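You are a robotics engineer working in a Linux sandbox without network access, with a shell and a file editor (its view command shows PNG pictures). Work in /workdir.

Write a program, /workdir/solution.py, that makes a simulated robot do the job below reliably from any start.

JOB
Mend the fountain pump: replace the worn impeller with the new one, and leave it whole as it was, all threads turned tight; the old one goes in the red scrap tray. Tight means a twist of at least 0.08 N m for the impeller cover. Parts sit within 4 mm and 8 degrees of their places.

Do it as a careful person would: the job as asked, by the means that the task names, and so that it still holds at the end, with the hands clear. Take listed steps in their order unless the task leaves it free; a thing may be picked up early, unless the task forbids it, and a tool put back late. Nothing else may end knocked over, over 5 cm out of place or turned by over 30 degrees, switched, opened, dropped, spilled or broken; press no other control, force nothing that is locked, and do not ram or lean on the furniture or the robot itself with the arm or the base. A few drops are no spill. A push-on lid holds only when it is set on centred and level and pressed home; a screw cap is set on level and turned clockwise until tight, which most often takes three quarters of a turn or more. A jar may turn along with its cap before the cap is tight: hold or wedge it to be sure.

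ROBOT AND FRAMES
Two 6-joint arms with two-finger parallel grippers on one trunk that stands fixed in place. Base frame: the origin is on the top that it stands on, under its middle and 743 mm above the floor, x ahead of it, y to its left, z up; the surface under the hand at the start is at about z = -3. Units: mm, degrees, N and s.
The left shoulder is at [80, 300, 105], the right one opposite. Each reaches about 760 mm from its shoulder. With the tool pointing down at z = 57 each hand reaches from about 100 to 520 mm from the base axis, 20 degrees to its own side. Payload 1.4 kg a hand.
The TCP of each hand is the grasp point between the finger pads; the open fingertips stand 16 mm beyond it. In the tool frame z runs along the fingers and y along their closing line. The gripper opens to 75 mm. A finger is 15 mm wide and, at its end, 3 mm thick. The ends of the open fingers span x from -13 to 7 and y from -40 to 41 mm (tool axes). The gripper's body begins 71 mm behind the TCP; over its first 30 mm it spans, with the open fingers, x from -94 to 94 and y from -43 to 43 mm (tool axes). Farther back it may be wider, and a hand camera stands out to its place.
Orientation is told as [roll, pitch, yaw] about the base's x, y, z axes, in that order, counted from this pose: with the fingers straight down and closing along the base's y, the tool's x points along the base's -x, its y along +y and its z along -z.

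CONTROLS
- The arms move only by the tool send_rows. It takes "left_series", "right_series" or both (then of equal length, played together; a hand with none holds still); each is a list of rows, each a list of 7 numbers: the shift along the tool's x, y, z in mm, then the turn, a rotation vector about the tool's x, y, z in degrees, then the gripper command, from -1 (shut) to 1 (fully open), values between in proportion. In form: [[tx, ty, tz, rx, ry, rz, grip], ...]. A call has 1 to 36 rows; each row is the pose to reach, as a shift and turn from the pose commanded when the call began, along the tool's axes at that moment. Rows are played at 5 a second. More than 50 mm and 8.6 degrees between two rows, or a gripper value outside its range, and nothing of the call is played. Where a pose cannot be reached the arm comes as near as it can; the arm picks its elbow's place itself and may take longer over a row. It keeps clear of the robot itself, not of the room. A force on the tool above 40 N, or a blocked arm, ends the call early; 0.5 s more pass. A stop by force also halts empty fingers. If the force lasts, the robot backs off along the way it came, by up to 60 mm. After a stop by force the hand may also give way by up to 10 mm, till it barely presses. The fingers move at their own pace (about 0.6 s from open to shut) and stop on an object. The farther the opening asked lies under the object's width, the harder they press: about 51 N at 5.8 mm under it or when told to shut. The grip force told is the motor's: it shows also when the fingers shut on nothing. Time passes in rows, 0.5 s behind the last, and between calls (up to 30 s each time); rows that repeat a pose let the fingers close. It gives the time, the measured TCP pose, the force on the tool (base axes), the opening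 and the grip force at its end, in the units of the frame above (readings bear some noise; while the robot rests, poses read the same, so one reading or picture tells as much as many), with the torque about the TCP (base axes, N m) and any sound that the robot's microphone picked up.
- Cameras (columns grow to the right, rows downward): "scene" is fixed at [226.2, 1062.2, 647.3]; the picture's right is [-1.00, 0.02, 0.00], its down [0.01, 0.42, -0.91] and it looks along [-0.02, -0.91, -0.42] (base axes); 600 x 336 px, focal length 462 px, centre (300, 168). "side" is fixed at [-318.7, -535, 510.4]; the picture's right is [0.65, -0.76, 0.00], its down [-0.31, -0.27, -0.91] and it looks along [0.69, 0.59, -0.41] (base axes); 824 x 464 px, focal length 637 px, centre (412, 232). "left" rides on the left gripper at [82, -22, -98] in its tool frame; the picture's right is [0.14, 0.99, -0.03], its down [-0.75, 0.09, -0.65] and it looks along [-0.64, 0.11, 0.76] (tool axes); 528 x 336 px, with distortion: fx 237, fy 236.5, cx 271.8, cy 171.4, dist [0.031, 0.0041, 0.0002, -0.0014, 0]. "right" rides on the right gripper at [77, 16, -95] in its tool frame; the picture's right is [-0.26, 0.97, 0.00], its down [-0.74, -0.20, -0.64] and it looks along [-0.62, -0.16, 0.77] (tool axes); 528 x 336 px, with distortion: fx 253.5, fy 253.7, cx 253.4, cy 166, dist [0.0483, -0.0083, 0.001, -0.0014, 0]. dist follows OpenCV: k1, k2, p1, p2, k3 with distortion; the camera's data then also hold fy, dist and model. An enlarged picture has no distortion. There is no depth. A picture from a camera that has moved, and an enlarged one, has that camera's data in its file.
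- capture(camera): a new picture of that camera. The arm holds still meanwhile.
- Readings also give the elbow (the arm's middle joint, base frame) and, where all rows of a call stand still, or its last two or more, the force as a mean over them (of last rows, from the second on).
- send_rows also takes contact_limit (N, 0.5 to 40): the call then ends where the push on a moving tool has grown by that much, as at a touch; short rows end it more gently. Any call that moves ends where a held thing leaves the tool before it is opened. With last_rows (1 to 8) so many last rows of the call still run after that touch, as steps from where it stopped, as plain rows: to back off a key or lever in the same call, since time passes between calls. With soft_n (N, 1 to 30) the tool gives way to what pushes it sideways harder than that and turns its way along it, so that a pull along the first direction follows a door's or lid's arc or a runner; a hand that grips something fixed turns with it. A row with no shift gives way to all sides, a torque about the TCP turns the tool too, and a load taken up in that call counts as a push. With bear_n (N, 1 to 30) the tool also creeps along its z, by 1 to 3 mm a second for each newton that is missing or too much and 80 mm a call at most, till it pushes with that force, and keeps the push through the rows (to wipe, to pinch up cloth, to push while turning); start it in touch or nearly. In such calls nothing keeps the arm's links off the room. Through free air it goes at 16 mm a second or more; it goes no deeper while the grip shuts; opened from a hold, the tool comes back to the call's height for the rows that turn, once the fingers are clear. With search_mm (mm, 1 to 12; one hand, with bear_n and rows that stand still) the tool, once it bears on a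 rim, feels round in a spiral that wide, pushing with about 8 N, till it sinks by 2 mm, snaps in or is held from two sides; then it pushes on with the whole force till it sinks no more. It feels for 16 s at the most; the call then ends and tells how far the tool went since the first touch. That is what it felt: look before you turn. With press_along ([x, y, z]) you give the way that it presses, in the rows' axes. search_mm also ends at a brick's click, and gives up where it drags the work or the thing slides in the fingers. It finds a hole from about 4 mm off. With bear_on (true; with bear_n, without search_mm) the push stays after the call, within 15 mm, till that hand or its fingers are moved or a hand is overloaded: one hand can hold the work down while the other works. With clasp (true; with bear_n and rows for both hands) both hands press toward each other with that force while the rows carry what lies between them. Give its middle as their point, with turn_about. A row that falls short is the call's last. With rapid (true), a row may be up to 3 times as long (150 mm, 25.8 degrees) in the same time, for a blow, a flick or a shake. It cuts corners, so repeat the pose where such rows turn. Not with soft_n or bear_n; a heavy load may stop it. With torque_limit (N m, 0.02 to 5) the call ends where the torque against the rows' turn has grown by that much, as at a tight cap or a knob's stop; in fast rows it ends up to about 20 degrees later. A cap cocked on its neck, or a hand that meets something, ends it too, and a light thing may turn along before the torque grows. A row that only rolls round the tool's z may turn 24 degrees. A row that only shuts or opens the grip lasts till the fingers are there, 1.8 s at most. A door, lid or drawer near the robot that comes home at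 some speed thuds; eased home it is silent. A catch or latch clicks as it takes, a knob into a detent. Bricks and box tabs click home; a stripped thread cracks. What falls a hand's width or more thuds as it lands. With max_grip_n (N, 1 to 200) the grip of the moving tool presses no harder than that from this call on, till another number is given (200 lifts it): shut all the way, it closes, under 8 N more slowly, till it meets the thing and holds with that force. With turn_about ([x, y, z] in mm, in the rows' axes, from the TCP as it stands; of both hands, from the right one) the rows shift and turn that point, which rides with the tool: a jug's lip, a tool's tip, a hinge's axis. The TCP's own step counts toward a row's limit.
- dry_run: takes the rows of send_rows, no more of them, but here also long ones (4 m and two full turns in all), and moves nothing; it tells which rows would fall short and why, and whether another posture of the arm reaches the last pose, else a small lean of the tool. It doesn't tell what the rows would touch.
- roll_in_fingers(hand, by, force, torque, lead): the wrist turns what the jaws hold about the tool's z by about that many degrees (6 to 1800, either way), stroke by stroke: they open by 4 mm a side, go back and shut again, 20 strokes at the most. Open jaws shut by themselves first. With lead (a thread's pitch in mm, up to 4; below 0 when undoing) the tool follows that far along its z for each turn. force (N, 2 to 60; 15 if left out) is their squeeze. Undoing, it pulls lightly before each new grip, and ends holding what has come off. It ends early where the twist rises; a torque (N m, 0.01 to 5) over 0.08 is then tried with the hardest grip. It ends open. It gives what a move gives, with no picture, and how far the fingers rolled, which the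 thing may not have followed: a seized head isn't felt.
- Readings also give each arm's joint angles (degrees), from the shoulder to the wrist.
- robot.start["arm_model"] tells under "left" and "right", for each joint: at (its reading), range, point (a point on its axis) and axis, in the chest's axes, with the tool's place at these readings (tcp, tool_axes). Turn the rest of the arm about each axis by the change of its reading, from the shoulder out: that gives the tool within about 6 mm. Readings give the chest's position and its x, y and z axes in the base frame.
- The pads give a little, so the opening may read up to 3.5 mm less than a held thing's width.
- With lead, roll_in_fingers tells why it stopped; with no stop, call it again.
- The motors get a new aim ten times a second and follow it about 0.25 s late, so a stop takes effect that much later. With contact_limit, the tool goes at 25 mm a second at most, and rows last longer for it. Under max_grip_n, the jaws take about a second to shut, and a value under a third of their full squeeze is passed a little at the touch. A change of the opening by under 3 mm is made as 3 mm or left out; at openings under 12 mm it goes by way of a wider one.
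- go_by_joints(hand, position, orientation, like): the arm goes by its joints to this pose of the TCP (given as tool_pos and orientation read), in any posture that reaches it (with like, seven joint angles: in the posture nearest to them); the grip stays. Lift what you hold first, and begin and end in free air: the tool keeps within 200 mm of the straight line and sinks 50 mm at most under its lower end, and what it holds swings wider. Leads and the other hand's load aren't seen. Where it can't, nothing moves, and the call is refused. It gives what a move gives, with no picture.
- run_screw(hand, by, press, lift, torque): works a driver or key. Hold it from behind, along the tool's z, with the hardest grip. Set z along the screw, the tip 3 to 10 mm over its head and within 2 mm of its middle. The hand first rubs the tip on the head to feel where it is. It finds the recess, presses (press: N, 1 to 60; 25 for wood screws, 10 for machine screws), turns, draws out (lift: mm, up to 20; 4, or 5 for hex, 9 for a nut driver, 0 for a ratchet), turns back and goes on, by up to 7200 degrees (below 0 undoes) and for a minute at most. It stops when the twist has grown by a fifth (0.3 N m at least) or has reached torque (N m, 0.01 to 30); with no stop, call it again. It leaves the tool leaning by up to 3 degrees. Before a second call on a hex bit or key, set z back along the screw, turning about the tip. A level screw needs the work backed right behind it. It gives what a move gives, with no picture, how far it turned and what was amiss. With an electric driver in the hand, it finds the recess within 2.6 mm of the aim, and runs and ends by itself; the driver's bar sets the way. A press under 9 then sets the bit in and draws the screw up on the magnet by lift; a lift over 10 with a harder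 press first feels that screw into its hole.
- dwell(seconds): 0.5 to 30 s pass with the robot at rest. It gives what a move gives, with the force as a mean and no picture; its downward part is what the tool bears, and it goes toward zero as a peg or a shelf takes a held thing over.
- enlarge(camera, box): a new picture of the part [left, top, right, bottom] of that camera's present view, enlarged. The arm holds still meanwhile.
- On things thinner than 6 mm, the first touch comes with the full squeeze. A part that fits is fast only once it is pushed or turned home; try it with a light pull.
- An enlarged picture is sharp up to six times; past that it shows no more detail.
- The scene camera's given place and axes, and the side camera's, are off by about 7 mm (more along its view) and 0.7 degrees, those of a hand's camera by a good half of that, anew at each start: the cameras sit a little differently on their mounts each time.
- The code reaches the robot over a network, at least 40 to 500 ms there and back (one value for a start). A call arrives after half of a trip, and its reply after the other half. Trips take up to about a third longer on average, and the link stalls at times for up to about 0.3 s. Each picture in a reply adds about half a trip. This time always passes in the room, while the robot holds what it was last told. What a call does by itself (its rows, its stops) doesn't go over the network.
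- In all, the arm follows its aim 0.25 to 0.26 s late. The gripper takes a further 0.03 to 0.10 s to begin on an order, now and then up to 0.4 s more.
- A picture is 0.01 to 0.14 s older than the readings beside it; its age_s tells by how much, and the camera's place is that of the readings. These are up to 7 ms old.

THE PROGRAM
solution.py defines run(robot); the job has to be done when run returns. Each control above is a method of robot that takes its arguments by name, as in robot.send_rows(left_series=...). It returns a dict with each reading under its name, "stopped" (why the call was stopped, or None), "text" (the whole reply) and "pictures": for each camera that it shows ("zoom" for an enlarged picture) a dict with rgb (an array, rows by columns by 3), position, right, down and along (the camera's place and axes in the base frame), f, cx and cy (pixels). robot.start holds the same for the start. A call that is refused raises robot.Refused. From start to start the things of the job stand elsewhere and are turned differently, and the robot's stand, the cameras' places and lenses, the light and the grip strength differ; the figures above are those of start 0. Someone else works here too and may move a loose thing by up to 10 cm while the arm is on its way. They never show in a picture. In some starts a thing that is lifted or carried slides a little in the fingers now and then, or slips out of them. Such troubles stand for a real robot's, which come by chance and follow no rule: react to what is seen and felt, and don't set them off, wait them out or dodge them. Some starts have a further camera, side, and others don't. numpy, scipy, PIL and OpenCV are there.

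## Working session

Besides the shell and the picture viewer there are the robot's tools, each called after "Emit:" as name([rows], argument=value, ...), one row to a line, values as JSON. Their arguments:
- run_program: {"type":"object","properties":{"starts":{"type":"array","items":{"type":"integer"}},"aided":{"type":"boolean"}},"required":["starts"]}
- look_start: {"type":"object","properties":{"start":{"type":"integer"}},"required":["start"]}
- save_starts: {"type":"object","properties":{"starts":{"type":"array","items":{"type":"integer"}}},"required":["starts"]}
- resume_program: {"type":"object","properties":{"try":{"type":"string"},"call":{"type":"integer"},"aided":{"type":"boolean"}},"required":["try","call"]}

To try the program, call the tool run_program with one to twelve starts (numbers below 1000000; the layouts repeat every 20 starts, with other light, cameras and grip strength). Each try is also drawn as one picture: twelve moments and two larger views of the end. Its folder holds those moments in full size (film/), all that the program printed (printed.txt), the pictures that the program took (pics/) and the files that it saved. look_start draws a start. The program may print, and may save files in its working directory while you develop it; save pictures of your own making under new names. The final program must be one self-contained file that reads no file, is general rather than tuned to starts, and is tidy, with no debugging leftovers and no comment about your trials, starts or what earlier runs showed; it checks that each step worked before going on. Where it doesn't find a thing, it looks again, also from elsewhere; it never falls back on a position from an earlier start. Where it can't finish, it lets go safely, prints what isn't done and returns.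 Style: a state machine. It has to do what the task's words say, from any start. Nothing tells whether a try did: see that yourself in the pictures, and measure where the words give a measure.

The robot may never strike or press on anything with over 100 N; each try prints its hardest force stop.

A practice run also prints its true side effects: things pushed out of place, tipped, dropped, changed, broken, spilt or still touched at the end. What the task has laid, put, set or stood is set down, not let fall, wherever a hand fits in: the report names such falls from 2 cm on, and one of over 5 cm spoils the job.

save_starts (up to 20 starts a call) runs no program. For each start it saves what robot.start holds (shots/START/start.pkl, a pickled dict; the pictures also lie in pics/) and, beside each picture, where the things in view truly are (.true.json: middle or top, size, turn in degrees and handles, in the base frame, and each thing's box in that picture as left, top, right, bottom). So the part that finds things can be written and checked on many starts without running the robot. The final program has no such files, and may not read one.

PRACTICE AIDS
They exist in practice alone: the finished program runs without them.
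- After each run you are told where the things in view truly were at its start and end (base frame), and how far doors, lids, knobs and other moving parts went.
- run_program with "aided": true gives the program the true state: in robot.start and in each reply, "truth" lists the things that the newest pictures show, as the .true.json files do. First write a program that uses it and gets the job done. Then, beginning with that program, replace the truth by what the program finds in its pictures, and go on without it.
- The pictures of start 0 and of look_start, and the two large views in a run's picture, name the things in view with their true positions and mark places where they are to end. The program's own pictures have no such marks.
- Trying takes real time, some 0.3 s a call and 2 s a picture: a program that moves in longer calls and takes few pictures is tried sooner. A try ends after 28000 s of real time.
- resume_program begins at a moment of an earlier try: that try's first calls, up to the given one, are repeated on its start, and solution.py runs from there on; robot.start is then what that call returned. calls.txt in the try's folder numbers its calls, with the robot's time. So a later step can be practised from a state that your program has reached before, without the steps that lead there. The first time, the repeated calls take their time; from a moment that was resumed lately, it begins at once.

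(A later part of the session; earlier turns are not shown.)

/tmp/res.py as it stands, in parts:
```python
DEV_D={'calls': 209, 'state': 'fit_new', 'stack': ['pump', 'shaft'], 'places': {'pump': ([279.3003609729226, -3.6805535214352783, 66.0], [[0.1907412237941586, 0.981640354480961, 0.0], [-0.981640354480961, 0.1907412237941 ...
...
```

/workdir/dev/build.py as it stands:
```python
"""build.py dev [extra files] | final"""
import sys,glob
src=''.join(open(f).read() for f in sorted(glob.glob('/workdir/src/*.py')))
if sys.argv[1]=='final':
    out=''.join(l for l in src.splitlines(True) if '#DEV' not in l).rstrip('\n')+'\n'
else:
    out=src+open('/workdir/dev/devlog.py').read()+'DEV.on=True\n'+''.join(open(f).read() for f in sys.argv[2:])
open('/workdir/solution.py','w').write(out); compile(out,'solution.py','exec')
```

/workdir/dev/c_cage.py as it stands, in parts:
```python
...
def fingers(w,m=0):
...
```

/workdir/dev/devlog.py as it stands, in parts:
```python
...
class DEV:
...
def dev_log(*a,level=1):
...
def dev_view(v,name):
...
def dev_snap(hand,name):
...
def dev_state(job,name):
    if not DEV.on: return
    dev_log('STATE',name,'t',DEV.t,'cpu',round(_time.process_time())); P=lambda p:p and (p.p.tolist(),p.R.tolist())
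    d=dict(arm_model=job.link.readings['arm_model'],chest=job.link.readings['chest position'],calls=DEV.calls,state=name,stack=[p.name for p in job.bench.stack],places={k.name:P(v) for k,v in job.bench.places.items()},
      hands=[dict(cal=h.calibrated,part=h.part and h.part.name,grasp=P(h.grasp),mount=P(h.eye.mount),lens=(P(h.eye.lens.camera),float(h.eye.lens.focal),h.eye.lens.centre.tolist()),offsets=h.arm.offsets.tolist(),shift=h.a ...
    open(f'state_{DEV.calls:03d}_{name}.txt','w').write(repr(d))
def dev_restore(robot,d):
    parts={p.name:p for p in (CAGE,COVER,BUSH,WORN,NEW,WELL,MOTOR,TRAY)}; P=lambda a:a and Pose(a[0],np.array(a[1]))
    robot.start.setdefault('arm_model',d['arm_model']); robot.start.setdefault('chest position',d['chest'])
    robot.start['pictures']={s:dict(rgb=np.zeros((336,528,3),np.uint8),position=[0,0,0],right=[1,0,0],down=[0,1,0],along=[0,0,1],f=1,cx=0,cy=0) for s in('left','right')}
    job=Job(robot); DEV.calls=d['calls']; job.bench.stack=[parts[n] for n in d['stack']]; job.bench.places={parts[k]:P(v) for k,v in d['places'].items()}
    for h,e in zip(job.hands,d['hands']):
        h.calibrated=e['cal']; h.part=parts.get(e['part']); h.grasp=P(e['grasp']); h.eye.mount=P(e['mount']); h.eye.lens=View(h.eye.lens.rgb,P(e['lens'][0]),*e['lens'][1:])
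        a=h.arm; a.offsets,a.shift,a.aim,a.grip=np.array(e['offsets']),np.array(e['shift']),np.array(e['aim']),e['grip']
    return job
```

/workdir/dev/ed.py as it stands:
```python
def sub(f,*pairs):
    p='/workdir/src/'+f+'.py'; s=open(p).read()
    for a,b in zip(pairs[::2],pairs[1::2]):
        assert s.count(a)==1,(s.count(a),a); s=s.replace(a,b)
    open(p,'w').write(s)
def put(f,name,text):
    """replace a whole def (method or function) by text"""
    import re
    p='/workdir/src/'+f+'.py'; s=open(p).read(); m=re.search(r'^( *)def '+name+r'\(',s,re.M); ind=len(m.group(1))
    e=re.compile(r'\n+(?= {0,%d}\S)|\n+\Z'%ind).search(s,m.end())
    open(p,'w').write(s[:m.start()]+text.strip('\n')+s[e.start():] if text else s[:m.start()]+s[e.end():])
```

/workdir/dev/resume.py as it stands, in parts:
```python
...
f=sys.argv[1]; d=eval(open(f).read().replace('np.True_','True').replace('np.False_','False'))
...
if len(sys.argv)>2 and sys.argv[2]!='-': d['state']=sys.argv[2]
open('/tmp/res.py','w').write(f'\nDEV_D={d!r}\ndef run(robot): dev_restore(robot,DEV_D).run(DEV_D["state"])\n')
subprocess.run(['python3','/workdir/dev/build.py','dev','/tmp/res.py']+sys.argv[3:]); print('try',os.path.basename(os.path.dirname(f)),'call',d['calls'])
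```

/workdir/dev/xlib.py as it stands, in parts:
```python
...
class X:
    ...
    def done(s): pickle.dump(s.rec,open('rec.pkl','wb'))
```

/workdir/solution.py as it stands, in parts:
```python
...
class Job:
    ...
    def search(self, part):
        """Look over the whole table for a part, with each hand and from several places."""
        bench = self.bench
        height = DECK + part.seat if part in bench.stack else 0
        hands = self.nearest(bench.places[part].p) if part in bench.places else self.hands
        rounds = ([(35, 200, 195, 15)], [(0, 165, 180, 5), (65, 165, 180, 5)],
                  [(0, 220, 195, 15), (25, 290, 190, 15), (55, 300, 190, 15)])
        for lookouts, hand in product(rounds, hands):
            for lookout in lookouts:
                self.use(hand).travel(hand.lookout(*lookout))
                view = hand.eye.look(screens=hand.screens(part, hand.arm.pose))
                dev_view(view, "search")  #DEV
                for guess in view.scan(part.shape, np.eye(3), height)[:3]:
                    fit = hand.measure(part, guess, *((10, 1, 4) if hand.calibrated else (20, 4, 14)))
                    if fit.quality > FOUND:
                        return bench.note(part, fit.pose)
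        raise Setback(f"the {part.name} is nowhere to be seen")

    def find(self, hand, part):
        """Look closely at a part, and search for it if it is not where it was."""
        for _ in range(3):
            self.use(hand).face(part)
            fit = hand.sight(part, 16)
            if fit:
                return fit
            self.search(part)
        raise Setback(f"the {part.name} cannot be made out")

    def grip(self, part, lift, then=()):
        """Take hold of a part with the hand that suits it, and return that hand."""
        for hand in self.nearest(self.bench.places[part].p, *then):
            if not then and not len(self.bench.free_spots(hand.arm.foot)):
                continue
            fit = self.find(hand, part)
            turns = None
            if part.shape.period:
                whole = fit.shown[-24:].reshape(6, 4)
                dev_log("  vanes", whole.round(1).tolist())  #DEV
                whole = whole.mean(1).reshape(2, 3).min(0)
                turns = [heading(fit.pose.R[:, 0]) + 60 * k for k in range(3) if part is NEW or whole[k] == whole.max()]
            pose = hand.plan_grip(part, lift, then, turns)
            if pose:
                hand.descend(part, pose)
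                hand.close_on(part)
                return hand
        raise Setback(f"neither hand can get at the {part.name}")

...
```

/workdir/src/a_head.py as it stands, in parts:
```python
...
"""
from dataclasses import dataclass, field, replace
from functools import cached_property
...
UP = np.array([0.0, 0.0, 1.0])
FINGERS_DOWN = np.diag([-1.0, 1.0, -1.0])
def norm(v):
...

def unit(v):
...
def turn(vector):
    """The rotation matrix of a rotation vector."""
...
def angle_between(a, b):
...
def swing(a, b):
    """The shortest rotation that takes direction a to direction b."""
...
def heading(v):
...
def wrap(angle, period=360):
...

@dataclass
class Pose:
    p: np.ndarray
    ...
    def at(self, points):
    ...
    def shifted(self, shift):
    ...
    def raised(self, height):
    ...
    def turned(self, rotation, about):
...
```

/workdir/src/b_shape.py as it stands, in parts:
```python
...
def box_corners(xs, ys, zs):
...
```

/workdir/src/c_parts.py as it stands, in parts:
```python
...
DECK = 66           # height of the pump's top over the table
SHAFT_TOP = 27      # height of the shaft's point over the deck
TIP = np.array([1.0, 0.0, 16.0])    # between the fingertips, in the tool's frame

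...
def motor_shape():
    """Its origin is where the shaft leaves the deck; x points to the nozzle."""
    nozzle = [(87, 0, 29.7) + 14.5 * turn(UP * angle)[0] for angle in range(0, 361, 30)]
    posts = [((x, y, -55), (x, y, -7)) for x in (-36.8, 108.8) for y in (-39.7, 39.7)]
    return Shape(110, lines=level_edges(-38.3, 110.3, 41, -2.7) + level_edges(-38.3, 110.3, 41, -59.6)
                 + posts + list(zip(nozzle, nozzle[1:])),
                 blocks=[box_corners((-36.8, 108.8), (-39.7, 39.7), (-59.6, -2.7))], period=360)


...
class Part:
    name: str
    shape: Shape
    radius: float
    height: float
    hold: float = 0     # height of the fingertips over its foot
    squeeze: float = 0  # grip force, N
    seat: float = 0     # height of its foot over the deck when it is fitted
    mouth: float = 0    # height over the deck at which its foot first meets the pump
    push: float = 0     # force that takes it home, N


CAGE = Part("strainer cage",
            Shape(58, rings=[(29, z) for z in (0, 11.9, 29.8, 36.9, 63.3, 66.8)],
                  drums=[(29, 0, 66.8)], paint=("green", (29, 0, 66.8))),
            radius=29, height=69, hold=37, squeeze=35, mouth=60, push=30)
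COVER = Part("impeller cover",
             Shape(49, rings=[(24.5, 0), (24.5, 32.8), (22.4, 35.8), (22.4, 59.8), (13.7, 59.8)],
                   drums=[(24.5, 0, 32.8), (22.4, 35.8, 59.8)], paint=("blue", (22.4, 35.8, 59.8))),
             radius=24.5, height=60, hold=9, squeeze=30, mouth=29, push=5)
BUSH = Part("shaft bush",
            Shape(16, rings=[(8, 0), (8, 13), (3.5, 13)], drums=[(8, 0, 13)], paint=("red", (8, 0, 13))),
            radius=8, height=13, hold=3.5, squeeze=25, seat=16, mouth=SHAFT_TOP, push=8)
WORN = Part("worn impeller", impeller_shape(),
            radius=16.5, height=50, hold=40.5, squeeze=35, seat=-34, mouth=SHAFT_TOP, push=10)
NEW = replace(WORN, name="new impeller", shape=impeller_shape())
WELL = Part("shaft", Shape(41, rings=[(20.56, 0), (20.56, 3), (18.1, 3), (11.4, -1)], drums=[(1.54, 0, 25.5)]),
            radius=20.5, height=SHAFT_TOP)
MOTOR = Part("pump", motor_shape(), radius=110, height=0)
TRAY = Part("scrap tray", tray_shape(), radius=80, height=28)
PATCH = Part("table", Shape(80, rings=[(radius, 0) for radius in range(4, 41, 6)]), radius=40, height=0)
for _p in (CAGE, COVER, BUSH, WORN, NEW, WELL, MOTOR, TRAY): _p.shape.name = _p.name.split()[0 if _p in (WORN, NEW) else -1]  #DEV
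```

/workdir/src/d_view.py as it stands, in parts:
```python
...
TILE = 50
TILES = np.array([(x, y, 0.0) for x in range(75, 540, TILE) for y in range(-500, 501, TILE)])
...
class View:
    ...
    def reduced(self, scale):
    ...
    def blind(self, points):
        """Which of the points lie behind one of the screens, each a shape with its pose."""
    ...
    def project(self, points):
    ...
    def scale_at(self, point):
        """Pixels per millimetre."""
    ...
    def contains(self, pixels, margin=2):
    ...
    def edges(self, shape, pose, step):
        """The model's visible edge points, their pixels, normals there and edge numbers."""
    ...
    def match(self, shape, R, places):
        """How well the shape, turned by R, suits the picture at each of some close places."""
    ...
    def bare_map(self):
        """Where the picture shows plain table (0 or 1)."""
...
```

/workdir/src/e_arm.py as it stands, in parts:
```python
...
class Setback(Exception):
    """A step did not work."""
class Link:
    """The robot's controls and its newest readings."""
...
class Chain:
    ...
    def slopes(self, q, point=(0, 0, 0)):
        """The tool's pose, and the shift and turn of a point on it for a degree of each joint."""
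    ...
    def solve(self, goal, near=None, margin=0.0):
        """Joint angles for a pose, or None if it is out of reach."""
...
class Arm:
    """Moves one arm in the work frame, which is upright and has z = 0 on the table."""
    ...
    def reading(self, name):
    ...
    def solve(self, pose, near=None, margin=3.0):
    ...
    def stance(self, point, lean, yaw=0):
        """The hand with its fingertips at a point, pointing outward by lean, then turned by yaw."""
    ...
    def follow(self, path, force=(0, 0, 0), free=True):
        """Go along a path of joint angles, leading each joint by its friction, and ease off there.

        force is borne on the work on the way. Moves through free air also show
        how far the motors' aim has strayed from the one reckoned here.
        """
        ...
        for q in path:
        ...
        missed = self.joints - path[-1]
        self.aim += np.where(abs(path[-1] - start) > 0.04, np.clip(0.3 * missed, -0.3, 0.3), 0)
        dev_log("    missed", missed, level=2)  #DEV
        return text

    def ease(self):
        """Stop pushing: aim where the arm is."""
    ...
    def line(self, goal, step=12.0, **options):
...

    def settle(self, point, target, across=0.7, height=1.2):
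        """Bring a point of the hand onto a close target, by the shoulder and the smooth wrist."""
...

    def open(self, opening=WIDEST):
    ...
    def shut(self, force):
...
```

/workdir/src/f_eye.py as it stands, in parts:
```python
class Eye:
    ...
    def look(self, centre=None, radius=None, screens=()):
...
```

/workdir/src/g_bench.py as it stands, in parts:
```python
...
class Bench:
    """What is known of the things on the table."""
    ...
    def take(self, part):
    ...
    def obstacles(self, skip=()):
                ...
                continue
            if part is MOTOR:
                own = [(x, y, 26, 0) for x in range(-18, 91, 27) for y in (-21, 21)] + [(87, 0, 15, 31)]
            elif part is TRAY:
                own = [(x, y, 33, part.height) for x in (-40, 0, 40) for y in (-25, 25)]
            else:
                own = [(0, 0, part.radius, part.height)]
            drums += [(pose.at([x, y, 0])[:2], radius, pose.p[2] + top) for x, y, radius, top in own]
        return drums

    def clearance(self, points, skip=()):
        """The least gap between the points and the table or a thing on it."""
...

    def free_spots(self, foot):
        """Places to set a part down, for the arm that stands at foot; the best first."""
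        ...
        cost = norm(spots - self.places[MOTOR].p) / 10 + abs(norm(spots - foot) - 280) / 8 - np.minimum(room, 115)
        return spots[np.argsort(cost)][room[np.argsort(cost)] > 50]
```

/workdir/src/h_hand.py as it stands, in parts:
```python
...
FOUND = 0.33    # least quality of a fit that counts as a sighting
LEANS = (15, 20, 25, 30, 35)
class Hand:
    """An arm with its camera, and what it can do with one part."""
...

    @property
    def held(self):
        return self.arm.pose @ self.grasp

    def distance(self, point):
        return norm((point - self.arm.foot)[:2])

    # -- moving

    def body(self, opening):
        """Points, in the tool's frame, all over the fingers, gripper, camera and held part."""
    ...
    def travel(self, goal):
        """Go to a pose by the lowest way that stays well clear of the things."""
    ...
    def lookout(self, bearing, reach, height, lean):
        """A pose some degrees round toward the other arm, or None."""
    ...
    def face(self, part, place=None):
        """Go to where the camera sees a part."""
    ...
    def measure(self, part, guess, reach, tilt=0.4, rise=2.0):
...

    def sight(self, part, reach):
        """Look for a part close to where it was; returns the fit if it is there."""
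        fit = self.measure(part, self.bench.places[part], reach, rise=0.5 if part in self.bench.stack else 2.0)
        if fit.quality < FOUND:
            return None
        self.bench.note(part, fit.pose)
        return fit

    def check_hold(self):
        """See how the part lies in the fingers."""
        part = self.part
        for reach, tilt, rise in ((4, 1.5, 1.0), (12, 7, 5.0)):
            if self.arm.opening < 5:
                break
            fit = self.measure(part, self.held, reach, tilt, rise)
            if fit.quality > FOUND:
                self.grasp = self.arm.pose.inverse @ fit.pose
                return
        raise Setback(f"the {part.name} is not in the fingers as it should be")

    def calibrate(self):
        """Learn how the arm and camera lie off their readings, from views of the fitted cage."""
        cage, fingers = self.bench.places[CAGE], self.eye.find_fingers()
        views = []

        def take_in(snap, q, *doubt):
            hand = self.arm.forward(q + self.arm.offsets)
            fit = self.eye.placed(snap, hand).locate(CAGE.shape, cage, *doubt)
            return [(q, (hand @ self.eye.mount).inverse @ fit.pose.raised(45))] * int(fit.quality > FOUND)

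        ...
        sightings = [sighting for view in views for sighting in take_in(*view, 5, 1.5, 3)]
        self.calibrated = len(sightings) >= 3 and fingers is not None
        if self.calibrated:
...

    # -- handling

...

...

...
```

View /workdir/pics/m.png

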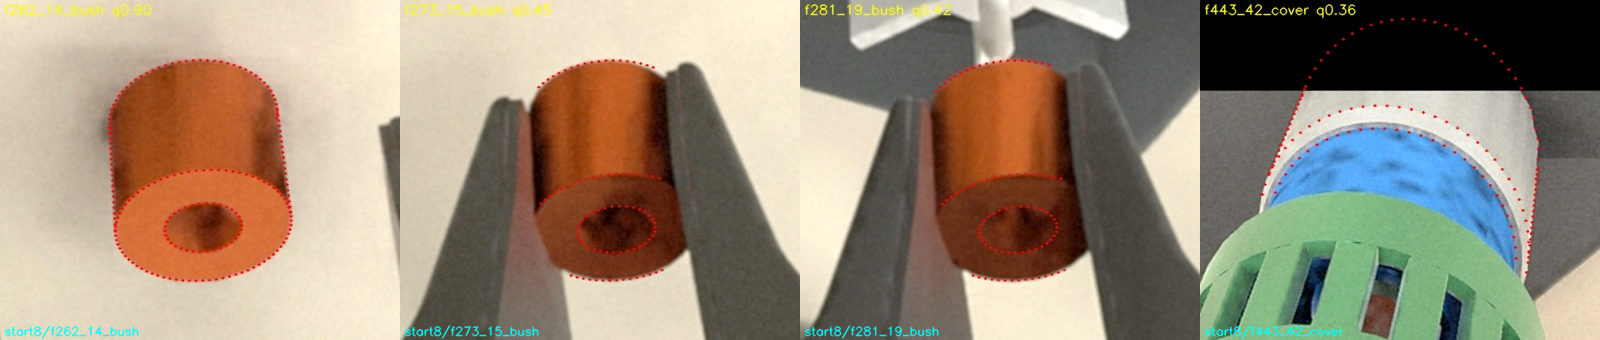

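```bash
cd /workdir && cp -r src /tmp/src_018 && grep -h "twist\|lift test" runs/017_start{0,16}/log.txt | sed -E 's/ +/ /g; s/lag \[.* ([-0-9.]+) ?\] \[([^]]*)\] \[[^]]*\] M.*/lag \1 [\2]/' | cut -c1-60 | paste - - - - ; grep -h calibrated runs/017*/log.txt | awk '{print $1,$3}' | uniq -c | awk '{printf "%s:%s ",$2,$1}'; PYTHONPATH=dev python3 - <<'E'
from ed import *
sub('a_head','''    @property
    def inverse(self):''','''    @property
    def tilt(self):
        return angle_between(self.axis, UP)

    @property
    def upright(self):
        return self.tilt < 15

    @property
    def inverse(self):''')
sub('c_parts','''    hold: float = 0     # height of the fingertips over its foot
''','''    hold: float = 0     # height of the fingertips over its foot
    waist: float = 0    # where along its axis it is gripped when it has fallen over
    lying: float = 0    # its tilt when it lies on its side
''','''    push: float = 0     # force that takes it home, N
''','''    push: float = 0     # force that takes it home, N

    def span(self, pose):
        """The heights of its lowest and highest points."""
        heights = [pose.at([0, 0, z])[2] + side * radius * norm(pose.axis[:2])
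                   for radius, z in (*self.shape.rings, (0, 0), (0, self.height)) for side in (1, -1)]
        return min(heights), max(heights)

    def footing(self, pose):
        """The point under its waist on the level surface that it would rest on."""
        return np.r_[pose.at([0, 0, self.waist])[:2], self.span(pose)[0]]

    def resting(self, tilt, bearing):
        """Its pose with its footing at the origin and its top tipped toward a bearing."""
        R = turn(UP * bearing) @ turn([0, tilt, 0])
        return Pose(-self.footing(Pose(np.zeros(3), R)), R)

    def attitudes(self, fallen):
        ends = (0, 180) if fallen and self.height > 2 * self.radius else (0,)
        return [self.resting(tilt, bearing) for tilt, bearing in (
            *product(ends, range(0, self.shape.period or 1, 15)),
            *product([self.lying] * fallen, range(0, 360, 15)))]
''','hold=37, squeeze','hold=37, waist=40, lying=90, squeeze','hold=9, squeeze','hold=9, waist=19, lying=90, squeeze',
'hold=3.5, squeeze','hold=4.5, waist=7.5, lying=90, squeeze','hold=40.5, squeeze','hold=40.5, waist=37, lying=81, squeeze')
put('d_view','scan','''
    def scan(self, shape, attitudes, tiles):
        """Likely poses, the best first, of a shape in one of its attitudes on one of the tiles."""
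        trials = []
        for tile, attitude in product(tiles[self.contains(self.project(tiles), -15)], attitudes):
            if not 7 < shape.width * self.scale_at(tile) < 500:
                continue
            coarse = self.reduced(28 / (shape.width * self.scale_at(tile)))
            flat = np.arange(-TILE / 2, TILE / 2, 1.3 / coarse.scale_at(tile))
            places = tile + attitude.p + np.stack(np.meshgrid(flat, flat, 0), -1).reshape(-1, 3)
            likely = (coarse.painted if shape.paint or tile[2] > 1 else self.isolated)(shape, attitude.R, places)
            places, likely = places[likely > 0.4], likely[likely > 0.4]
            if len(places):
                scores = likely * coarse.match(shape, attitude.R, places) * ~self.blind(places + 5 * UP)
                trials.append((scores.max(), Pose(places[scores.argmax()], attitude.R)))
        trials.sort(key=lambda trial: -trial[0])
        DEV.scores = {id(pose): score for score, pose in trials}  #DEV
        return [pose for score, pose in trials if score > 0.07]
''')
sub('e_arm','''        self.aim += np.where(abs(path[-1] - start) > 0.04, np.clip(0.3 * missed, -0.3, 0.3), 0)
''','''        self.aim += (abs(path[-1] - start) > 0.04) * (missed - 0.7 * np.clip(missed, -1.2, 1.2))
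''')
put('g_bench','note','''
    def on_shaft(self, pose):
        return pose.upright and norm((pose.p - self.places[MOTOR].p)[:2]) < 7

    def note(self, part, pose):
        """Take a sighting of a part. One part of the pump tells where the others are."""
        self.places[part] = Pose(pose.p, turn(UP * heading(pose.R[:, 0]))) if pose.upright else pose
        if part in self.stack:
            for other in self.stack:
                R = self.places[other].R if other in self.places else np.eye(3)
                self.places[other] = Pose([*pose.p[:2], DECK + other.seat], R)
''')
sub('g_bench','''            if part is MOTOR:
                own = [(x, y, 26, 0) for x in range(-18, 91, 27) for y in (-21, 21)] + [(87, 0, 15, 31)]
            elif part is TRAY:
                own = [(x, y, 33, part.height) for x in (-40, 0, 40) for y in (-25, 25)]
            else:
                own = [(0, 0, part.radius, part.height)]
            drums += [(pose.at([x, y, 0])[:2], radius, pose.p[2] + top) for x, y, radius, top in own]
''','''            if part is MOTOR:
                centres, radius = box_corners(range(-18, 91, 27), (-21, 21), [0]), 26
                drums.append((pose.at(NOZZLE)[:2], 15, pose.at(NOZZLE)[2]))
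            elif part is TRAY:
                centres, radius = box_corners((-40, 0, 40), (-25, 25), [0]), 33
            else:
                centres, radius = np.outer([0.2, 0.8], part.height * UP), part.radius
            drums += [(centre[:2], radius, part.span(pose)[1]) for centre in pose.at(centres)]
''','''    def free_spots(self, foot):''','''    def tiles(self, part):
        """The tiles that a missing part may be on."""
        if part in self.stack:
            near = norm((TILES - self.places[part].p)[:, :2]) < 140 if part in self.places else ...
            return TILES[near] + (DECK + part.seat) * UP
        tops = ((MOTOR, box_corners((-13, 37, 87), (-20, 20), [0])),
                (TRAY, box_corners((-25, 25), (-20, 20), [TRAY_FLOOR])))
        return np.vstack([TILES] + [self.places[thing].at(tiles) for thing, tiles in tops
                                    if thing in self.places and part is not TRAY])

    def is_taken(self, pose, part):
        """Whether a sighting of a part lies where another one is known to be."""
        middle = pose.at([0, 0, part.height / 2])
        return any(norm(place.at([0, 0, other.height / 2]) - middle) < 18
                   for other, place in self.places.items() if other.lying and other is not part)

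    def free_spots(self, foot):''','''        return spots[np.argsort(cost)][room[np.argsort(cost)] > 50]
''','''        return spaced([spots[n] for n in np.argsort(cost) if room[n] > 50], 45, 6)
''')
sub('a_head','''@dataclass
class Pose:''','''def spaced(points, gap, count):
    """The first few points that keep a gap from one another."""
    kept = []
    for point in points:
        if len(kept) < count and all(norm(point - other) > gap for other in kept):
            kept.append(point)
    return kept


@dataclass
class Pose:''')
sub('c_parts','''TIP = np.array''','''TRAY_FLOOR = 4      # height of the tray's floor over the table
NOZZLE = np.array([87, 0, 29.7])    # top of the outlet, in the pump's frame
TIP = np.array''','[(87, 0, 29.7) + 14.5','[NOZZLE + 14.5')
s=open('src/h_hand.py').read()
s=s[:s.index('    # -- handling')]+'''    # -- gripping

    def gape(self, part):
        return min(2 * part.radius + 22, Arm.WIDEST)

    def plan_grip(self, part, lift, then, turns=None):
        """The hand's pose for a grip on an upright part, from which it can rise by lift and reach other places.

        turns are the headings that the fingers may close along; any will do if there are none.
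        """
        arm, place = self.arm, self.bench.places[part]
        point, body = place.at([0, 0, part.hold]), self.body(self.gape(part))
        yaws = (0, 20, -20, 40, -40, 65, -65, 90, -90) if turns is None else sorted(
            (wrap(angle - 90 - heading(point - arm.foot), 180) for angle in turns), key=abs)
        skip = [part, *self.bench.stack[1:]] if self.bench.on_shaft(place) else [part]
        widest = 2 if self.bench.on_shaft(place) else min(12, part.hold - 4)
        for gap, yaw, lean in product((widest, 0, -5), yaws, LEANS):
            pose = arm.stance(point, lean, yaw)
            poses = [pose.shifted(-5 * UP), pose.shifted(lift * UP)]
            poses += [arm.stance(other + part.hold * UP, lean) for other in then]
            if (self.bench.clearance(pose.at(body), skip) > gap
                    and all(arm.solve(other) is not None for other in poses)):
                return pose
        return None

    def plan_turn(self, part, spots, tilts):
        """A grip on a fallen part, a spot for it, and the hand's turn that leaves it there at one of the tilts."""
        arm, place = self.arm, self.bench.places[part]
        body = self.body(self.gape(part))
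        body = body[body[:, 2] < TIP[2] - 1]

        def works(rest, point, grip):
            pose = rest.shifted(point) @ grip
            skip = [part, TRAY] if self.bench.in_tray(point) else [part]
            return (self.bench.clearance(pose.at(body), skip) > 2
                    and all(arm.solve(pose.shifted(height * UP)) is not None for height in (-8, 60)))

        turns = [turn([0, angle, 0]) @ turn(UP * half) @ FINGERS_DOWN
                 for angle in range(0, -181, -5) for half in (0, 180)]
        grips = [Pose(part.waist * UP - R @ (TIP - 5 * UP), R) for R in turns]
        bearings = range(0, 360, 30) if place.tilt > 160 else [heading(place.axis)]
        starts = [(rest, grip) for rest in (part.resting(place.tilt, bearing) for bearing in bearings)
                  for grip in grips if works(rest, part.footing(place), grip)]
        for tilt, spot, away in product(tilts, spots, sorted(range(-180, 180, 20), key=abs)):
            end = part.resting(tilt, heading(arm.foot - spot) + away)
            ways = [(rest.shifted(part.footing(place)) @ grip, spot, end.R @ grip.R)
                    for rest, grip in starts if works(end, spot, grip)]
            if ways:
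                return min(ways, key=lambda way: max(way[0].axis @ [-0.25, 0, 1], way[2][2, 2]))
        return None

    def headroom(self, part, pose):
        """How far the hand has to rise from a pose for its fingers to be clear of a part."""
        return part.span(self.bench.places[part])[1] + 17 - pose.at(TIP)[2]

    def seize(self, part, pose):
        """Bring the open fingers round a part, at the pose planned for it, and shut them."""
        places, waist = self.bench.places, part.waist * UP
        offset = pose.at(TIP) - places[part].at(waist)
        self.arm.open(self.gape(part))
        self.travel(pose.shifted(self.headroom(part, pose) * UP))
        for height in (7, 0):
            if not self.sight(part, 6):
                raise Setback(f"the {part.name} is no longer where it was")
            point = places[part].at(waist) + offset + height * UP
            if height:
                self.arm.line(Pose(point - pose.R @ TIP, pose.R), step=8)
            self.arm.settle(TIP, point, across=0.9, height=3 if height else 1.3)
        self.close_on(part)

    def close_on(self, part):
        before = self.arm.pose
        self.arm.shut(part.squeeze)
        dev_log("  shut on", part.name, self.arm.opening, "hand moved", self.arm.pose.p - before.p)  #DEV
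        if not -4.5 < self.arm.opening - 2 * part.radius < 1.5:
            raise Setback(f"the fingers did not close on the {part.name}")
        grasp = before.inverse @ self.bench.places[part]
        self.part, self.grasp = part, grasp.shifted(-grasp.at(part.waist * UP) * [0, 1, 0])

    def comes_up(self, height):
        """Whether the held part follows a light pull."""
        before = self.arm.pose.p[2]
        self.rise(height, step=3, free=False)
        dev_log("  pull", height, self.arm.pose.p[2] - before)  #DEV
        risen = self.arm.pose.p[2] - before
        self.arm.ease()
        return risen > 0.6 * height

    def lift(self, height):
        """Take the held part straight up, pulling harder if it sits tight."""
        goal = self.arm.pose.shifted(height * UP)
        for more in (0, 20, 40):
            self.arm.line(goal.shifted(more * UP), step=5, free=False)
            if self.arm.pose.p[2] > goal.p[2] - 9:
                self.bench.take(self.part)
                self.arm.ease()
                return self.check_hold()
        raise Setback(f"the {self.part.name} does not come up")

    # -- setting down

    def carrying(self, point, R=None):
        """The hand's pose that rests the held part on a point: upright, unless the hand's turn R is given."""
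        if R is None:
            R = swing(self.held.axis, UP) @ self.arm.pose.R
            R = turn(UP * (heading(point - self.arm.foot) + 90 - heading(R[:, 1]))) @ R
        return Pose(point - self.part.footing(Pose(np.zeros(3), R) @ self.grasp), R)

    def lower(self, goal, most):
        """Go straight down to a pose, pushing harder, up to most, where the held part drags.

        Returns whether the hand got there or the part snapped in.
        """
        force = 0
        for _ in range(30):
            left = self.arm.pose.p[2] - goal.p[2]
            if left < 0 or "snap" in self.arm.line(goal.shifted((left - 6) * UP), step=2.5,
                                                   force=-force * UP, free=False):
                return True
            dev_log("   lower", force, self.arm.pose.p - goal.p, "F", self.arm.reading("wrist_force"), level=2)  #DEV
            if self.arm.pose.p[2] - goal.p[2] > left - 2 - force / 10:
                if force >= most:
                    break
                force = min(most, 2 * force + 3, force + 6)
        return False

    def release(self):
        """Let go of the part where it rests, and rise clear of it."""
        part = self.part
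        self.arm.ease()
        self.bench.note(part, self.held)
        self.part = None
        self.arm.open(self.gape(part))
        self.rise(self.headroom(part, self.arm.pose), step=8)

    def set_down(self, point, R=None):
        """Rest the held part on a level surface and let go of it."""
        if R is None and self.arm.solve(self.carrying(point + 60 * UP)) is None:
            R = self.arm.stance(point, 20).R
        self.travel(self.carrying(point + 30 * UP, R))
        self.sees_hold()
        self.arm.line(self.carrying(point + 8 * UP, R), step=8)
        self.lower(self.carrying(point - 25 * UP, R), 2)
        dev_log("  down", self.part.footing(self.held) - point)  #DEV
        self.release()

    def is_bare(self, spot):
        self.face(PATCH, Pose(spot))
        view = self.eye.look(screens=self.screens(PATCH, self.arm.pose))
        dev_view(view, "spot")  #DEV
        points, pixels, _, _ = view.edges(PATCH.shape, Pose(spot), 4)
        u, v = np.rint(pixels[view.contains(pixels) & ~view.blind(points)]).astype(int).T
        dev_log("  spot", spot, view.bare_map[v, u].mean())  #DEV
        return view.bare_map[v, u].mean() > 0.9

    def park(self):
        """Set the held part down on a bare piece of the table."""
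        spot = next(filter(self.is_bare, self.bench.free_spots(self.arm.foot)), None)
        if spot is None:
            raise Setback(f"there is no bare place for the {self.part.name}")
        self.set_down(spot)

    def withdraw(self):
        """Stop pushing and get clear of the work. A part that is well onto the shaft is left on it."""
        arm, part = self.arm, self.part
        arm.ease()
        if part and arm.opening < 5:
            self.bench.take(part)
            self.part = None
        if not self.part:
            if arm.grip < 0:
                arm.open(arm.opening + 22)
        elif self.bench.on_shaft(self.held) and self.held.p[2] < DECK + part.mouth - 8:
            self.release()

    # -- working at the pump

    def thread(self, miss):
        """Start the held part onto the pump, aiming off the axis by miss. Returns whether it went on."""
        arm, part = self.arm, self.part
        arm.line(self.carrying(self.bench.mouth(part) + 7 * UP), step=6)
        for _ in range(2):
            self.check_hold()
            any(self.sight(other, 4) for other in self.bench.stack[:0:-1][:2])
            mouth = self.bench.mouth(part) + miss
            arm.settle(self.grasp.p, mouth + 5 * UP, across=0.35 + part.radius / 70, height=2.0)
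        dev_log("  over mouth", self.held.p - mouth, np.degrees(self.held.axis[:2]))  #DEV
        dev_snap(self, "over")  #DEV
        q = arm.joints
        stroke = np.eye(6)[1] * (mouth[2] - 7 - self.held.p[2]) / arm.chain.slopes(q, self.grasp.p)[1][2, 1]
        arm.follow(list(np.linspace(q, q + stroke, 6)[1:]), free=False)
        self.lower(self.carrying(np.r_[self.held.p[:2], mouth[2] - 9]), 14)
        arm.ease()
        self.check_hold()
        dev_log("  threaded", self.held.p - mouth, np.degrees(self.held.axis[:2]))  #DEV
        return self.held.p[2] < mouth[2] - 4.5 and norm((self.held.p - mouth + miss)[:2]) < 4

    def press_home(self):
        """Lower the held part along the shaft and press it onto its seat. Returns whether it snapped in."""
        seat = self.carrying(self.bench.seat(self.part).p)
        if not self.lower(seat.shifted(7 * UP), 21):
            raise Setback(f"the {self.part.name} sticks on its way down")
        snapped = self.lower(seat.shifted(-40 * UP), self.part.push)
        self.arm.ease()
        self.check_hold()
        dev_log("  pressed", snapped, self.held.p - self.bench.seat(self.part).p, np.degrees(self.held.axis[:2]))  #DEV
        return snapped

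    @property
    def yaw(self):
        """How far the hand is turned about the upright from pointing outward."""
        pose = self.arm.pose
        return wrap(heading(pose.R[:, 1]) - 90 - heading(pose.at(TIP) - self.arm.foot))

    def twist(self, by, force):
        """Turn the held cover along its thread, bearing down with a force. Returns the twist felt, in N m."""
        axis = np.r_[self.bench.seat(COVER).p[:2], self.held.p[2]]
        square, yaw = self.carrying(axis), self.yaw
        path = self.arm.path([square.turned(turn(UP * (yaw + angle)), axis).shifted(UP * angle * LEAD / 360)
                              for angle in np.linspace(0, by, 3 + int(abs(by) / 7))[1:]])
        self.arm.follow(path, force=-force * UP, free=False)
        felt = np.sign(by) * ((path[-1] - self.arm.joints) * Arm.STIFFNESS)[5]
        dev_log("   twist", round(yaw), by, felt, self.held.p - self.bench.seat(COVER).p, "M", self.arm.reading("wrist_torque")[2], level=2)  #DEV
        return felt

    def regrip(self, yaw):
        """Let go of the cover, turn the hand round it to a yaw and grip it again."""
        arm = self.arm
        arm.ease()
        self.part = None
        arm.open()
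        point = self.bench.seat(COVER).at([0, 0, COVER.hold + 5])
        yaws = np.linspace(self.yaw, yaw, 3 + int(abs(yaw - self.yaw) / 7))
        arm.follow(arm.path([arm.stance(point, LEANS[0], angle) for angle in yaws]))
        fit = self.sight(COVER, 5)
        if not fit:
            raise Setback(f"the {COVER.name} is no longer where it was")
        self.bench.places[COVER] = Pose(fit.pose.p)
        arm.settle(TIP, fit.pose.at([0, 0, COVER.hold]), across=0.9, height=2)
        self.close_on(COVER)


'''
open('src/h_hand.py','w').write(s)
put('h_hand','sight','''
    def sight(self, part, reach):
        """Look for a part close to where it was; returns the fit if it is there."""
        place = self.bench.places[part]
        seated = part in self.bench.stack and part is not COVER
        fit = self.measure(part, place, reach, 0.4 if place.upright else 3, 0.5 if seated else 2)
        if fit.quality < FOUND:
            return None
        self.bench.note(part, fit.pose)
        return fit

    def spot(self, part, fallen):
        """Look for a part in all that the camera sees now; returns the fit if it is there."""
        screens, attitudes = self.screens(part, self.arm.pose), part.attitudes(fallen)
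        view = self.eye.look(screens=screens)
        dev_view(view, "search")  #DEV
        guesses = [guess for guess in view.scan(part.shape, attitudes, self.bench.tiles(part))
                   if part in self.bench.stack or not self.bench.is_taken(guess, part)]
        reach, tilt, rise = (7, 1, 4) if self.calibrated else (15, 4, 14)
        for point in spaced(map(part.footing, guesses), part.radius + 10, 4):
            close = self.eye.look(point + part.height / 2 * UP, part.radius + 55, screens)
            dev_view(close, "close")  #DEV
            fits = [close.locate(part.shape, guess, reach, tilt if guess.upright else 5, rise)
                    for guess in close.scan(part.shape, attitudes, point[None])[:6 if fallen else 2]]
            fit = max(fits, key=lambda fit: fit.quality, default=None)
            if fit and fit.quality > FOUND:
                return fit
        return None
''')
put('h_hand','check_hold','''
    def sees_hold(self):
        """See how the part lies in the fingers. Returns whether it was made out."""
        if self.arm.opening < 5:
            raise Setback(f"the {self.part.name} has slipped out of the fingers")
        for doubt, least in (((4, 1.5, 1), 0.42), ((12, 8, 5), 0.25)):
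            fit = self.measure(self.part, self.held, *doubt)
            if fit.quality > least:
                self.grasp = self.arm.pose.inverse @ fit.pose
                return True
        return False

    def check_hold(self):
        if not self.sees_hold():
            raise Setback(f"the {self.part.name} is not in the fingers as it should be")
''')
sub('h_hand','len(sightings) >= 3 and','len(sightings) >= max(3, len(views) - 2) and')
sub('g_bench','''    def on_shaft(''','''    def mouth(self, part):
        return self.seat(MOTOR).at([0, 0, part.mouth])

    def in_tray(self, point):
        return (abs(self.places[TRAY].inverse.at(point)) < (55, 40, 15)).all()

    def on_shaft(''')
sub('c_parts','TRAY_FLOOR = 4 ',"LEAD = 3            # pitch of the cover's thread\nTRAY_FLOOR = 4 ")
sub('e_arm','point, target, across=0.7, height=1.2','point, target, across, height')
E
cat > src/i_job.py <<'E'
# --------------------------------------------------------------------- job

TAKE_OFF, SCRAP, FIT = "take off", "scrap", "fit"
STEPS = [(TAKE_OFF, CAGE), (TAKE_OFF, COVER), (TAKE_OFF, BUSH), (SCRAP, WORN),
         (FIT, NEW), (FIT, BUSH), (FIT, COVER), (FIT, CAGE)]
PATIENCE = 7    # setbacks that one step may have
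STROKE = 100    # the hand turns the cover between this yaw and its opposite
TIGHT = 0.22    # N m by which the cover's twist has to grow beyond its drag

# Where a hand looks from, round by round: bearing, reach, height and lean.
LOOKOUTS = ([(35, 200, 195, 15)],
            [(0, 165, 180, 5), (65, 165, 180, 5)],
            [(0, 240, 195, 15), (25, 320, 180, 15), (45, 360, 175, 15), (65, 320, 180, 15)])


class Job:
    """The state machine. Each state is a method that returns the next one, or raises Setback."""

    def __init__(self, robot):
        self.link, self.bench = Link(robot), Bench()
        self.hands = [Hand(self.link, side, self.bench) for side in ("left", "right")]
        self.hand = self.hands[0]
        self.steps = list(STEPS)
        self.surveyed = False
        self.setbacks = 0
        self.plan = None

    def run(self):
        state = self.survey
        state = getattr(self, getattr(DEV, "first", "survey"))  #DEV
        while state:
            dev_state(self, state.__name__)  #DEV
            try:
                state = state()
            except Exception as trouble:
                print(f"{state.__name__}: {trouble}")
                dev_trouble(trouble)  #DEV
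                self.setbacks += 1
                state = self.recover if self.setbacks <= PATIENCE else self.finish

    @property
    def action(self):
        return self.steps[0][0]

    @property
    def part(self):
        return self.steps[0][1]

    # -- finding things

    def use(self, hand):
        """Move the other hand out of this one's way."""
        for other in self.hands:
            if other is not hand:
                other.rest()
        return hand

    def nearest(self, *points):
        return sorted(self.hands, key=lambda hand: max(hand.distance(point) for point in points))

    def look_on_shaft(self, part):
        """The fit of a part that is somewhere along the shaft, or None."""
        seat = self.bench.seat(part)
        hand = self.use(self.nearest(seat.p)[0])
        hand.face(part, Pose(self.bench.mouth(part)))
        fits = [hand.measure(part, seat.raised(height), 3, 2, 3)
                for height in np.arange(0, part.mouth - part.seat + 3, 6)]
        fit = max(fits, key=lambda fit: fit.quality)
        return fit if fit.quality > FOUND + 0.1 and self.bench.on_shaft(fit.pose) else None

    def look_round(self, part, fallen):
        """The fit of a part, looked for with each hand and from several places, or None."""
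        known = self.bench.places.get(part)
        hands = self.nearest(known.p if known else self.hand.arm.foot)
        for lookouts, hand in product(LOOKOUTS, sorted(hands, key=lambda hand: not hand.calibrated)):
            for pose in filter(None, (hand.lookout(*lookout) for lookout in lookouts)):
                self.use(hand).travel(pose)
                fit = hand.spot(part, fallen)
                if fit:
                    return fit
        return None

    def search(self, part):
        loose = part not in (*self.bench.stack, TRAY)
        fit = self.look_on_shaft(part) if loose and self.surveyed and part is self.part else None
        fit = fit or self.look_round(part, fallen=loose)
        if not fit:
            raise Setback(f"the {part.name} is nowhere to be seen")
        self.bench.note(part, fit.pose)
        if part in self.bench.stack and self.surveyed:
            self.find_nozzle()

    def find_nozzle(self):
        """See which way the pump's body lies from its shaft."""
        place = self.bench.places[MOTOR]
        hand = self.use(self.nearest(place.p)[0])
        hand.face(MOTOR)
        place.R = turn(UP * heading(hand.measure(MOTOR, place, 1, rise=0.5).pose.R[:, 0]))

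    def find(self, part):
        """Look closely at a part with the working hand, and search for it if it is not where it was."""
        for _ in range(3):
            self.use(self.hand).face(part)
            fit = self.hand.sight(part, 16)
            if fit:
                return fit
            self.search(part)
        raise Setback(f"the {part.name} cannot be made out")

    def way(self):
        """How far the part has to be lifted, and the points that it has to be taken to after that."""
        place, mouth = self.bench.places[self.part], self.bench.mouth(self.part)
        height = mouth[2] + 14 - place.p[2] if self.bench.on_shaft(place) else 30
        tray = self.bench.places[TRAY].p
        return height, {TAKE_OFF: [], SCRAP: [tray, tray + 45 * UP],
                        FIT: [mouth + 22 * UP, self.bench.seat(self.part).p]}[self.action]

    def vane_pairs(self, fit):
        """The headings of the opposite vanes to take an impeller by. Of the worn one, only whole ones will do."""
        whole = fit.shown[-24:].reshape(2, 3, 4).mean(2).min(0)
        pairs = heading(fit.pose.R[:, 0]) + 60 * np.argsort(-whole)
        dev_log("  vanes", self.part.name, np.sort(whole)[::-1], (pairs - heading(self.bench.places[MOTOR].R[:, 0])) % 180)  #DEV
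        return pairs if self.part is NEW else pairs[[self.setbacks % 3]]

    # -- states

    def survey(self):
        """Find the pump, calibrate both hands on it, then find the new impeller and the tray."""
        for hand in self.hands:
            if not self.bench.places:
                hand.arm.line(Pose(hand.arm.foot + [200, 0, 145], hand.arm.pose.R), step=25)
            hand.rest()
        self.search(CAGE)
        for hand in self.hands:
            if not hand.calibrated:
                self.use(hand).calibrate()
        self.find_nozzle()
        self.search(NEW)
        self.search(TRAY)
        self.surveyed, self.setbacks = True, 0
        return self.locate

    def locate(self):
        """Find the part of the present step, and choose the hand and the grip for it."""
        bench, part = self.bench, self.part
        if part not in bench.places:
            self.search(part)
        for self.hand in self.nearest(bench.places[part].p, *self.way()[1]):
            if self.action == TAKE_OFF and not bench.free_spots(self.hand.arm.foot):
                continue
            fit = self.find(part)
            if fit.pose.upright:
                turns = self.vane_pairs(fit) if part.shape.period else None
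                self.plan = self.hand.plan_grip(part, *self.way(), turns)
            elif part is WORN:
                self.plan = self.hand.plan_turn(part, [self.find(TRAY).pose.at(TRAY_FLOOR * UP)], [fit.pose.tilt])
            else:
                self.plan = self.hand.plan_turn(part, bench.free_spots(self.hand.arm.foot), (0, 10, 18, part.lying))
            if self.plan:
                return self.grip if fit.pose.upright else self.pick_up_fallen
        raise Setback(f"neither hand can get at the {part.name}")

    def pick_up_fallen(self):
        """Stand a fallen part up, or lay it so that it can be stood up next. The worn impeller goes in the tray."""
        pose, spot, R = self.plan
        self.hand.seize(self.part, pose)
        self.hand.lift(30)
        self.hand.set_down(spot, R)
        if self.part is WORN:
            return self.check_scrapped
        self.bench.take(self.part)
        fit = self.hand.spot(self.part, fallen=True)
        if fit:
            self.bench.note(self.part, fit.pose)
        self.setbacks += 0.5
        return self.locate if self.setbacks <= PATIENCE else self.finish

    def grip(self):
        self.hand.seize(self.part, self.plan)
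        return self.unscrew if self.part is COVER and self.bench.on_shaft(self.hand.held) else self.lift

    def unscrew(self):
        """Turn the cover back, pulling lightly, until it comes up."""
        hand = self.hand
        for _ in range(6):
            if hand.comes_up(10):
                hand.twist(-hand.yaw, force=0)
                self.bench.places[COVER] = hand.held
                return self.lift
            hand.regrip(-STROKE)
            for by in (4, 6, 10, *[20] * 9):
                if hand.twist(by, force=-2) > 0.55:
                    break
        raise Setback(f"the {COVER.name} does not come off")

    def lift(self):
        self.hand.lift(self.way()[0])
        return {TAKE_OFF: self.put_aside, SCRAP: self.scrap, FIT: self.put_on}[self.action]

    def put_aside(self):
        self.use(self.hand).park()
        if not self.hand.sight(self.part, 8):
            raise Setback(f"the {self.part.name} does not stand where it was set down")
        return self.advance if self.action == TAKE_OFF else self.locate

    def scrap(self):
        self.hand.set_down(self.find(TRAY).pose.at(TRAY_FLOOR * UP))
        return self.check_scrapped

    def check_scrapped(self):
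        self.find(TRAY)
        if not self.bench.in_tray(WORN.footing((self.hand.sight(WORN, 12) or self.find(WORN)).pose)):
            raise Setback(f"the {WORN.name} is not in the tray")
        return self.advance

    def put_on(self):
        """Bring the held part over the shaft and start it on, feeling round if it catches."""
        self.find(self.bench.stack[-1])
        self.hand.travel(self.hand.carrying(self.bench.mouth(self.part) + 20 * UP))
        outward = 1.4 * unit((self.hand.held.p - self.hand.arm.foot) * [1, 1, 0])
        for miss in (0 * outward, *(turn(UP * angle) @ outward for angle in (0, 180, 90, 270))):
            if self.hand.thread(miss):
                return self.press_home
        raise Setback(f"the {self.part.name} does not go onto the pump")

    def press_home(self):
        snapped = self.hand.press_home()
        if self.part is CAGE and not snapped:
            if self.hand.comes_up(7):
                raise Setback(f"the {CAGE.name} does not hold")
            self.hand.press_home()
        self.bench.stack.append(self.part)
        return self.tighten if self.part is COVER else self.check_seated

    def tighten(self):
        """Turn the cover clockwise, in shorter steps as it stiffens, until it is tight."""
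        hand, felt = self.hand, [0.08] * 3
        for _ in range(4):
            while hand.yaw > -STROKE:
                drag = np.percentile(felt, 40)
                felt.append(hand.twist(-2.5 if max(felt[-2:]) > drag + 0.06 else -6, force=4))
                if felt[-1] > drag + TIGHT:
                    dev_log("  tight", drag, np.array(felt[-12:]))  #DEV
                    return self.check_seated
            hand.regrip(STROKE)
        raise Setback(f"the {COVER.name} does not get tight")

    def check_seated(self):
        self.hand.release()
        seat = self.bench.seat(self.part)
        fit = self.hand.measure(self.part, Pose(seat.p, self.bench.places[self.part].R), 5, 2, 3)
        dev_log("  seated", self.part.name, fit.quality, fit.pose.p - seat.p, fit.pose.tilt)  #DEV
        if fit.quality < FOUND or fit.pose.p[2] > seat.p[2] + 2.2 or fit.pose.tilt > 4:
            raise Setback(f"the {self.part.name} is not down on its seat")
        self.bench.note(self.part, fit.pose)
        return self.advance

    def advance(self):
        self.steps.pop(0)
        self.setbacks = 0
        return self.locate if self.steps else self.finish

    def recover(self):
        """Get clear after a setback. A part that is still held is set down, to be gripped afresh."""
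        for hand in self.hands:
            hand.withdraw()
        if not self.surveyed:
            return self.survey
        if self.hand.part:
            return self.scrap if self.action == SCRAP and self.setbacks < 3 else self.put_aside
        return self.locate

    def finish(self):
        """Leave the hands empty and clear, and tell what is not done."""
        for hand in self.hands:
            with suppress(Exception):
                hand.withdraw()
                if hand.part:
                    hand.park()
            with suppress(Exception):
                hand.rest()
        undone = ", ".join(f"{action} the {part.name}" for action, part in self.steps)
        print(f"Not done: {undone}." if undone else "The pump is mended.")


def run(robot):
    Job(robot).run()


E
sed -i 's/^from dataclasses import/from contextlib import suppress\nfrom dataclasses import/' src/a_head.py
python3 - <<'E'
s=open('/workdir/dev/devlog.py').read()
s=s.replace("calls=DEV.calls,state=name,","calls=DEV.calls,state=name,steps=len(job.steps),surveyed=job.surveyed,hand=job.hands.index(job.hand),")
s=s.replace("dev_log('STATE',name,","dev_log('STATE',name,job.steps and job.part.name,")
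s=s.replace("    open(f'state_","    if name in('locate','recover','put_on','scrap','put_aside','tighten'): open(f'state_")
s=s.replace("    return job\n","    job.steps=STEPS[-d['steps']:]; job.surveyed=d['surveyed']; job.hand=job.hands[d['hand']]; DEV.first=d['state']\n    return job\n")
s+='''def dev_trouble(e):
    dev_log('TROUBLE',repr(e),' '.join(f'{f.name}:{f.lineno}' for f in _tb.extract_tb(e.__traceback__)[1:]))
    if not isinstance(e,Setback): print('BUG',' '.join(f'{f.name}:{f.lineno}' for f in _tb.extract_tb(e.__traceback__)[1:]))
'''
open('/workdir/dev/devlog.py','w').write(s)
s=open('/workdir/dev/resume.py').read().replace('.run(DEV_D["state"])','.run()'); open('/workdir/dev/resume.py','w').write(s)
E
```

```text
 99 twist -95 lag 1.36 [0.97 0.35 0.35]	 100 twist -90 lag 1.28 [-0.07 -0.11 0.48]	 101 twist -80 lag 1.28 [1.64 0.99 0.48]	 102 twist -50 lag 0.71 [1.3 1.45 0.92]
 103 twist 0 lag 0.94 [-0.7 0.79 1.38]	 104 twist 50 lag 0.66 [-1.98 0.16 1.33]	 105 twist 100 lag 0.62 [-2.76 -0.32 1.74]	 106 lift test [234.54 23.82 68.16]
 113 twist -95 lag 0.86 [0.92 0.27 2.04]	 114 twist -90 lag 0.62 [-0.52 -0.45 1.95]	 115 twist -80 lag 0.61 [1.22 0.68 2.06]	 116 twist -50 lag 0.82 [ 0.02 -0.02 2.47]
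 117 twist 0 lag 0.66 [-0.64 0.38 3.16]	 118 twist 50 lag 0.91 [-1.39 0.27 3.07]	 119 twist 100 lag 0.74 [ 0.42 -0.37 4.63]	 120 lift test [238.2 24.22 80.17]
 121 twist 0 lag -0.11 [-1.02 0.62 10.81]	 108 twist -95 lag -1.36 [-1.09 0.41 0.29]	 109 twist -90 lag -1.31 [ 0.28 -0.7 0.49]	 110 twist -80 lag -1.04 [-1.49 0.36 0.59]
 111 twist -50 lag -0.94 [-0.95 -0.42 0.97]	 112 twist 0 lag -0.54 [-0.1 -0.97 1.51]	 113 twist 50 lag -0.77 [ 0.63 -1.19 1.2 ]	 114 twist 100 lag -0.51 [ 1.55 -1.88 1.89]
 115 lift test [241.76 -73.18 68.18]	 123 twist -95 lag -0.68 [ 0.1 -0.31 2.1 ]	 124 twist -90 lag -0.55 [-0.02 -0.27 2.11]	 125 twist -80 lag -0.72 [-0.34 0.32 2.6 ]
 126 twist -50 lag -0.94 [-0.31 0.48 2.59]	 127 twist 0 lag -0.82 [0.54 0.17 3.01]	 128 twist 50 lag -1.05 [0.37 0.29 2.88]	 129 twist 100 lag -0.51 [1.67 1.5 5.74]
 130 lift test [241.24 -69.85 80.62]	 131 twist 0 lag 0.05 [-0.44 0.58 12.84]		
10:1 12:1 14:1 16:1 18:1 20:1 22:1 24:2 28:1 30:1 32:1 34:1 36:1 38:1 40:1 42:2 10:1 12:1 14:1 16:1 18:1 20:1 22:1 24:2 28:1 30:1 32:1 34:1 37:1 39:1 41:1 43:2 10:1 12:1 14:1 16:1 19:1 21:1 23:1 25:2 29:1 31:1 33:1 35:1 37:1 39:1 41:2 18:1 20:1 22:1 24:1 26:1 28:1 30:1 32:2 36:1 38:1 40:1 42:1 44:1 46:1 48:1 50:2 
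```

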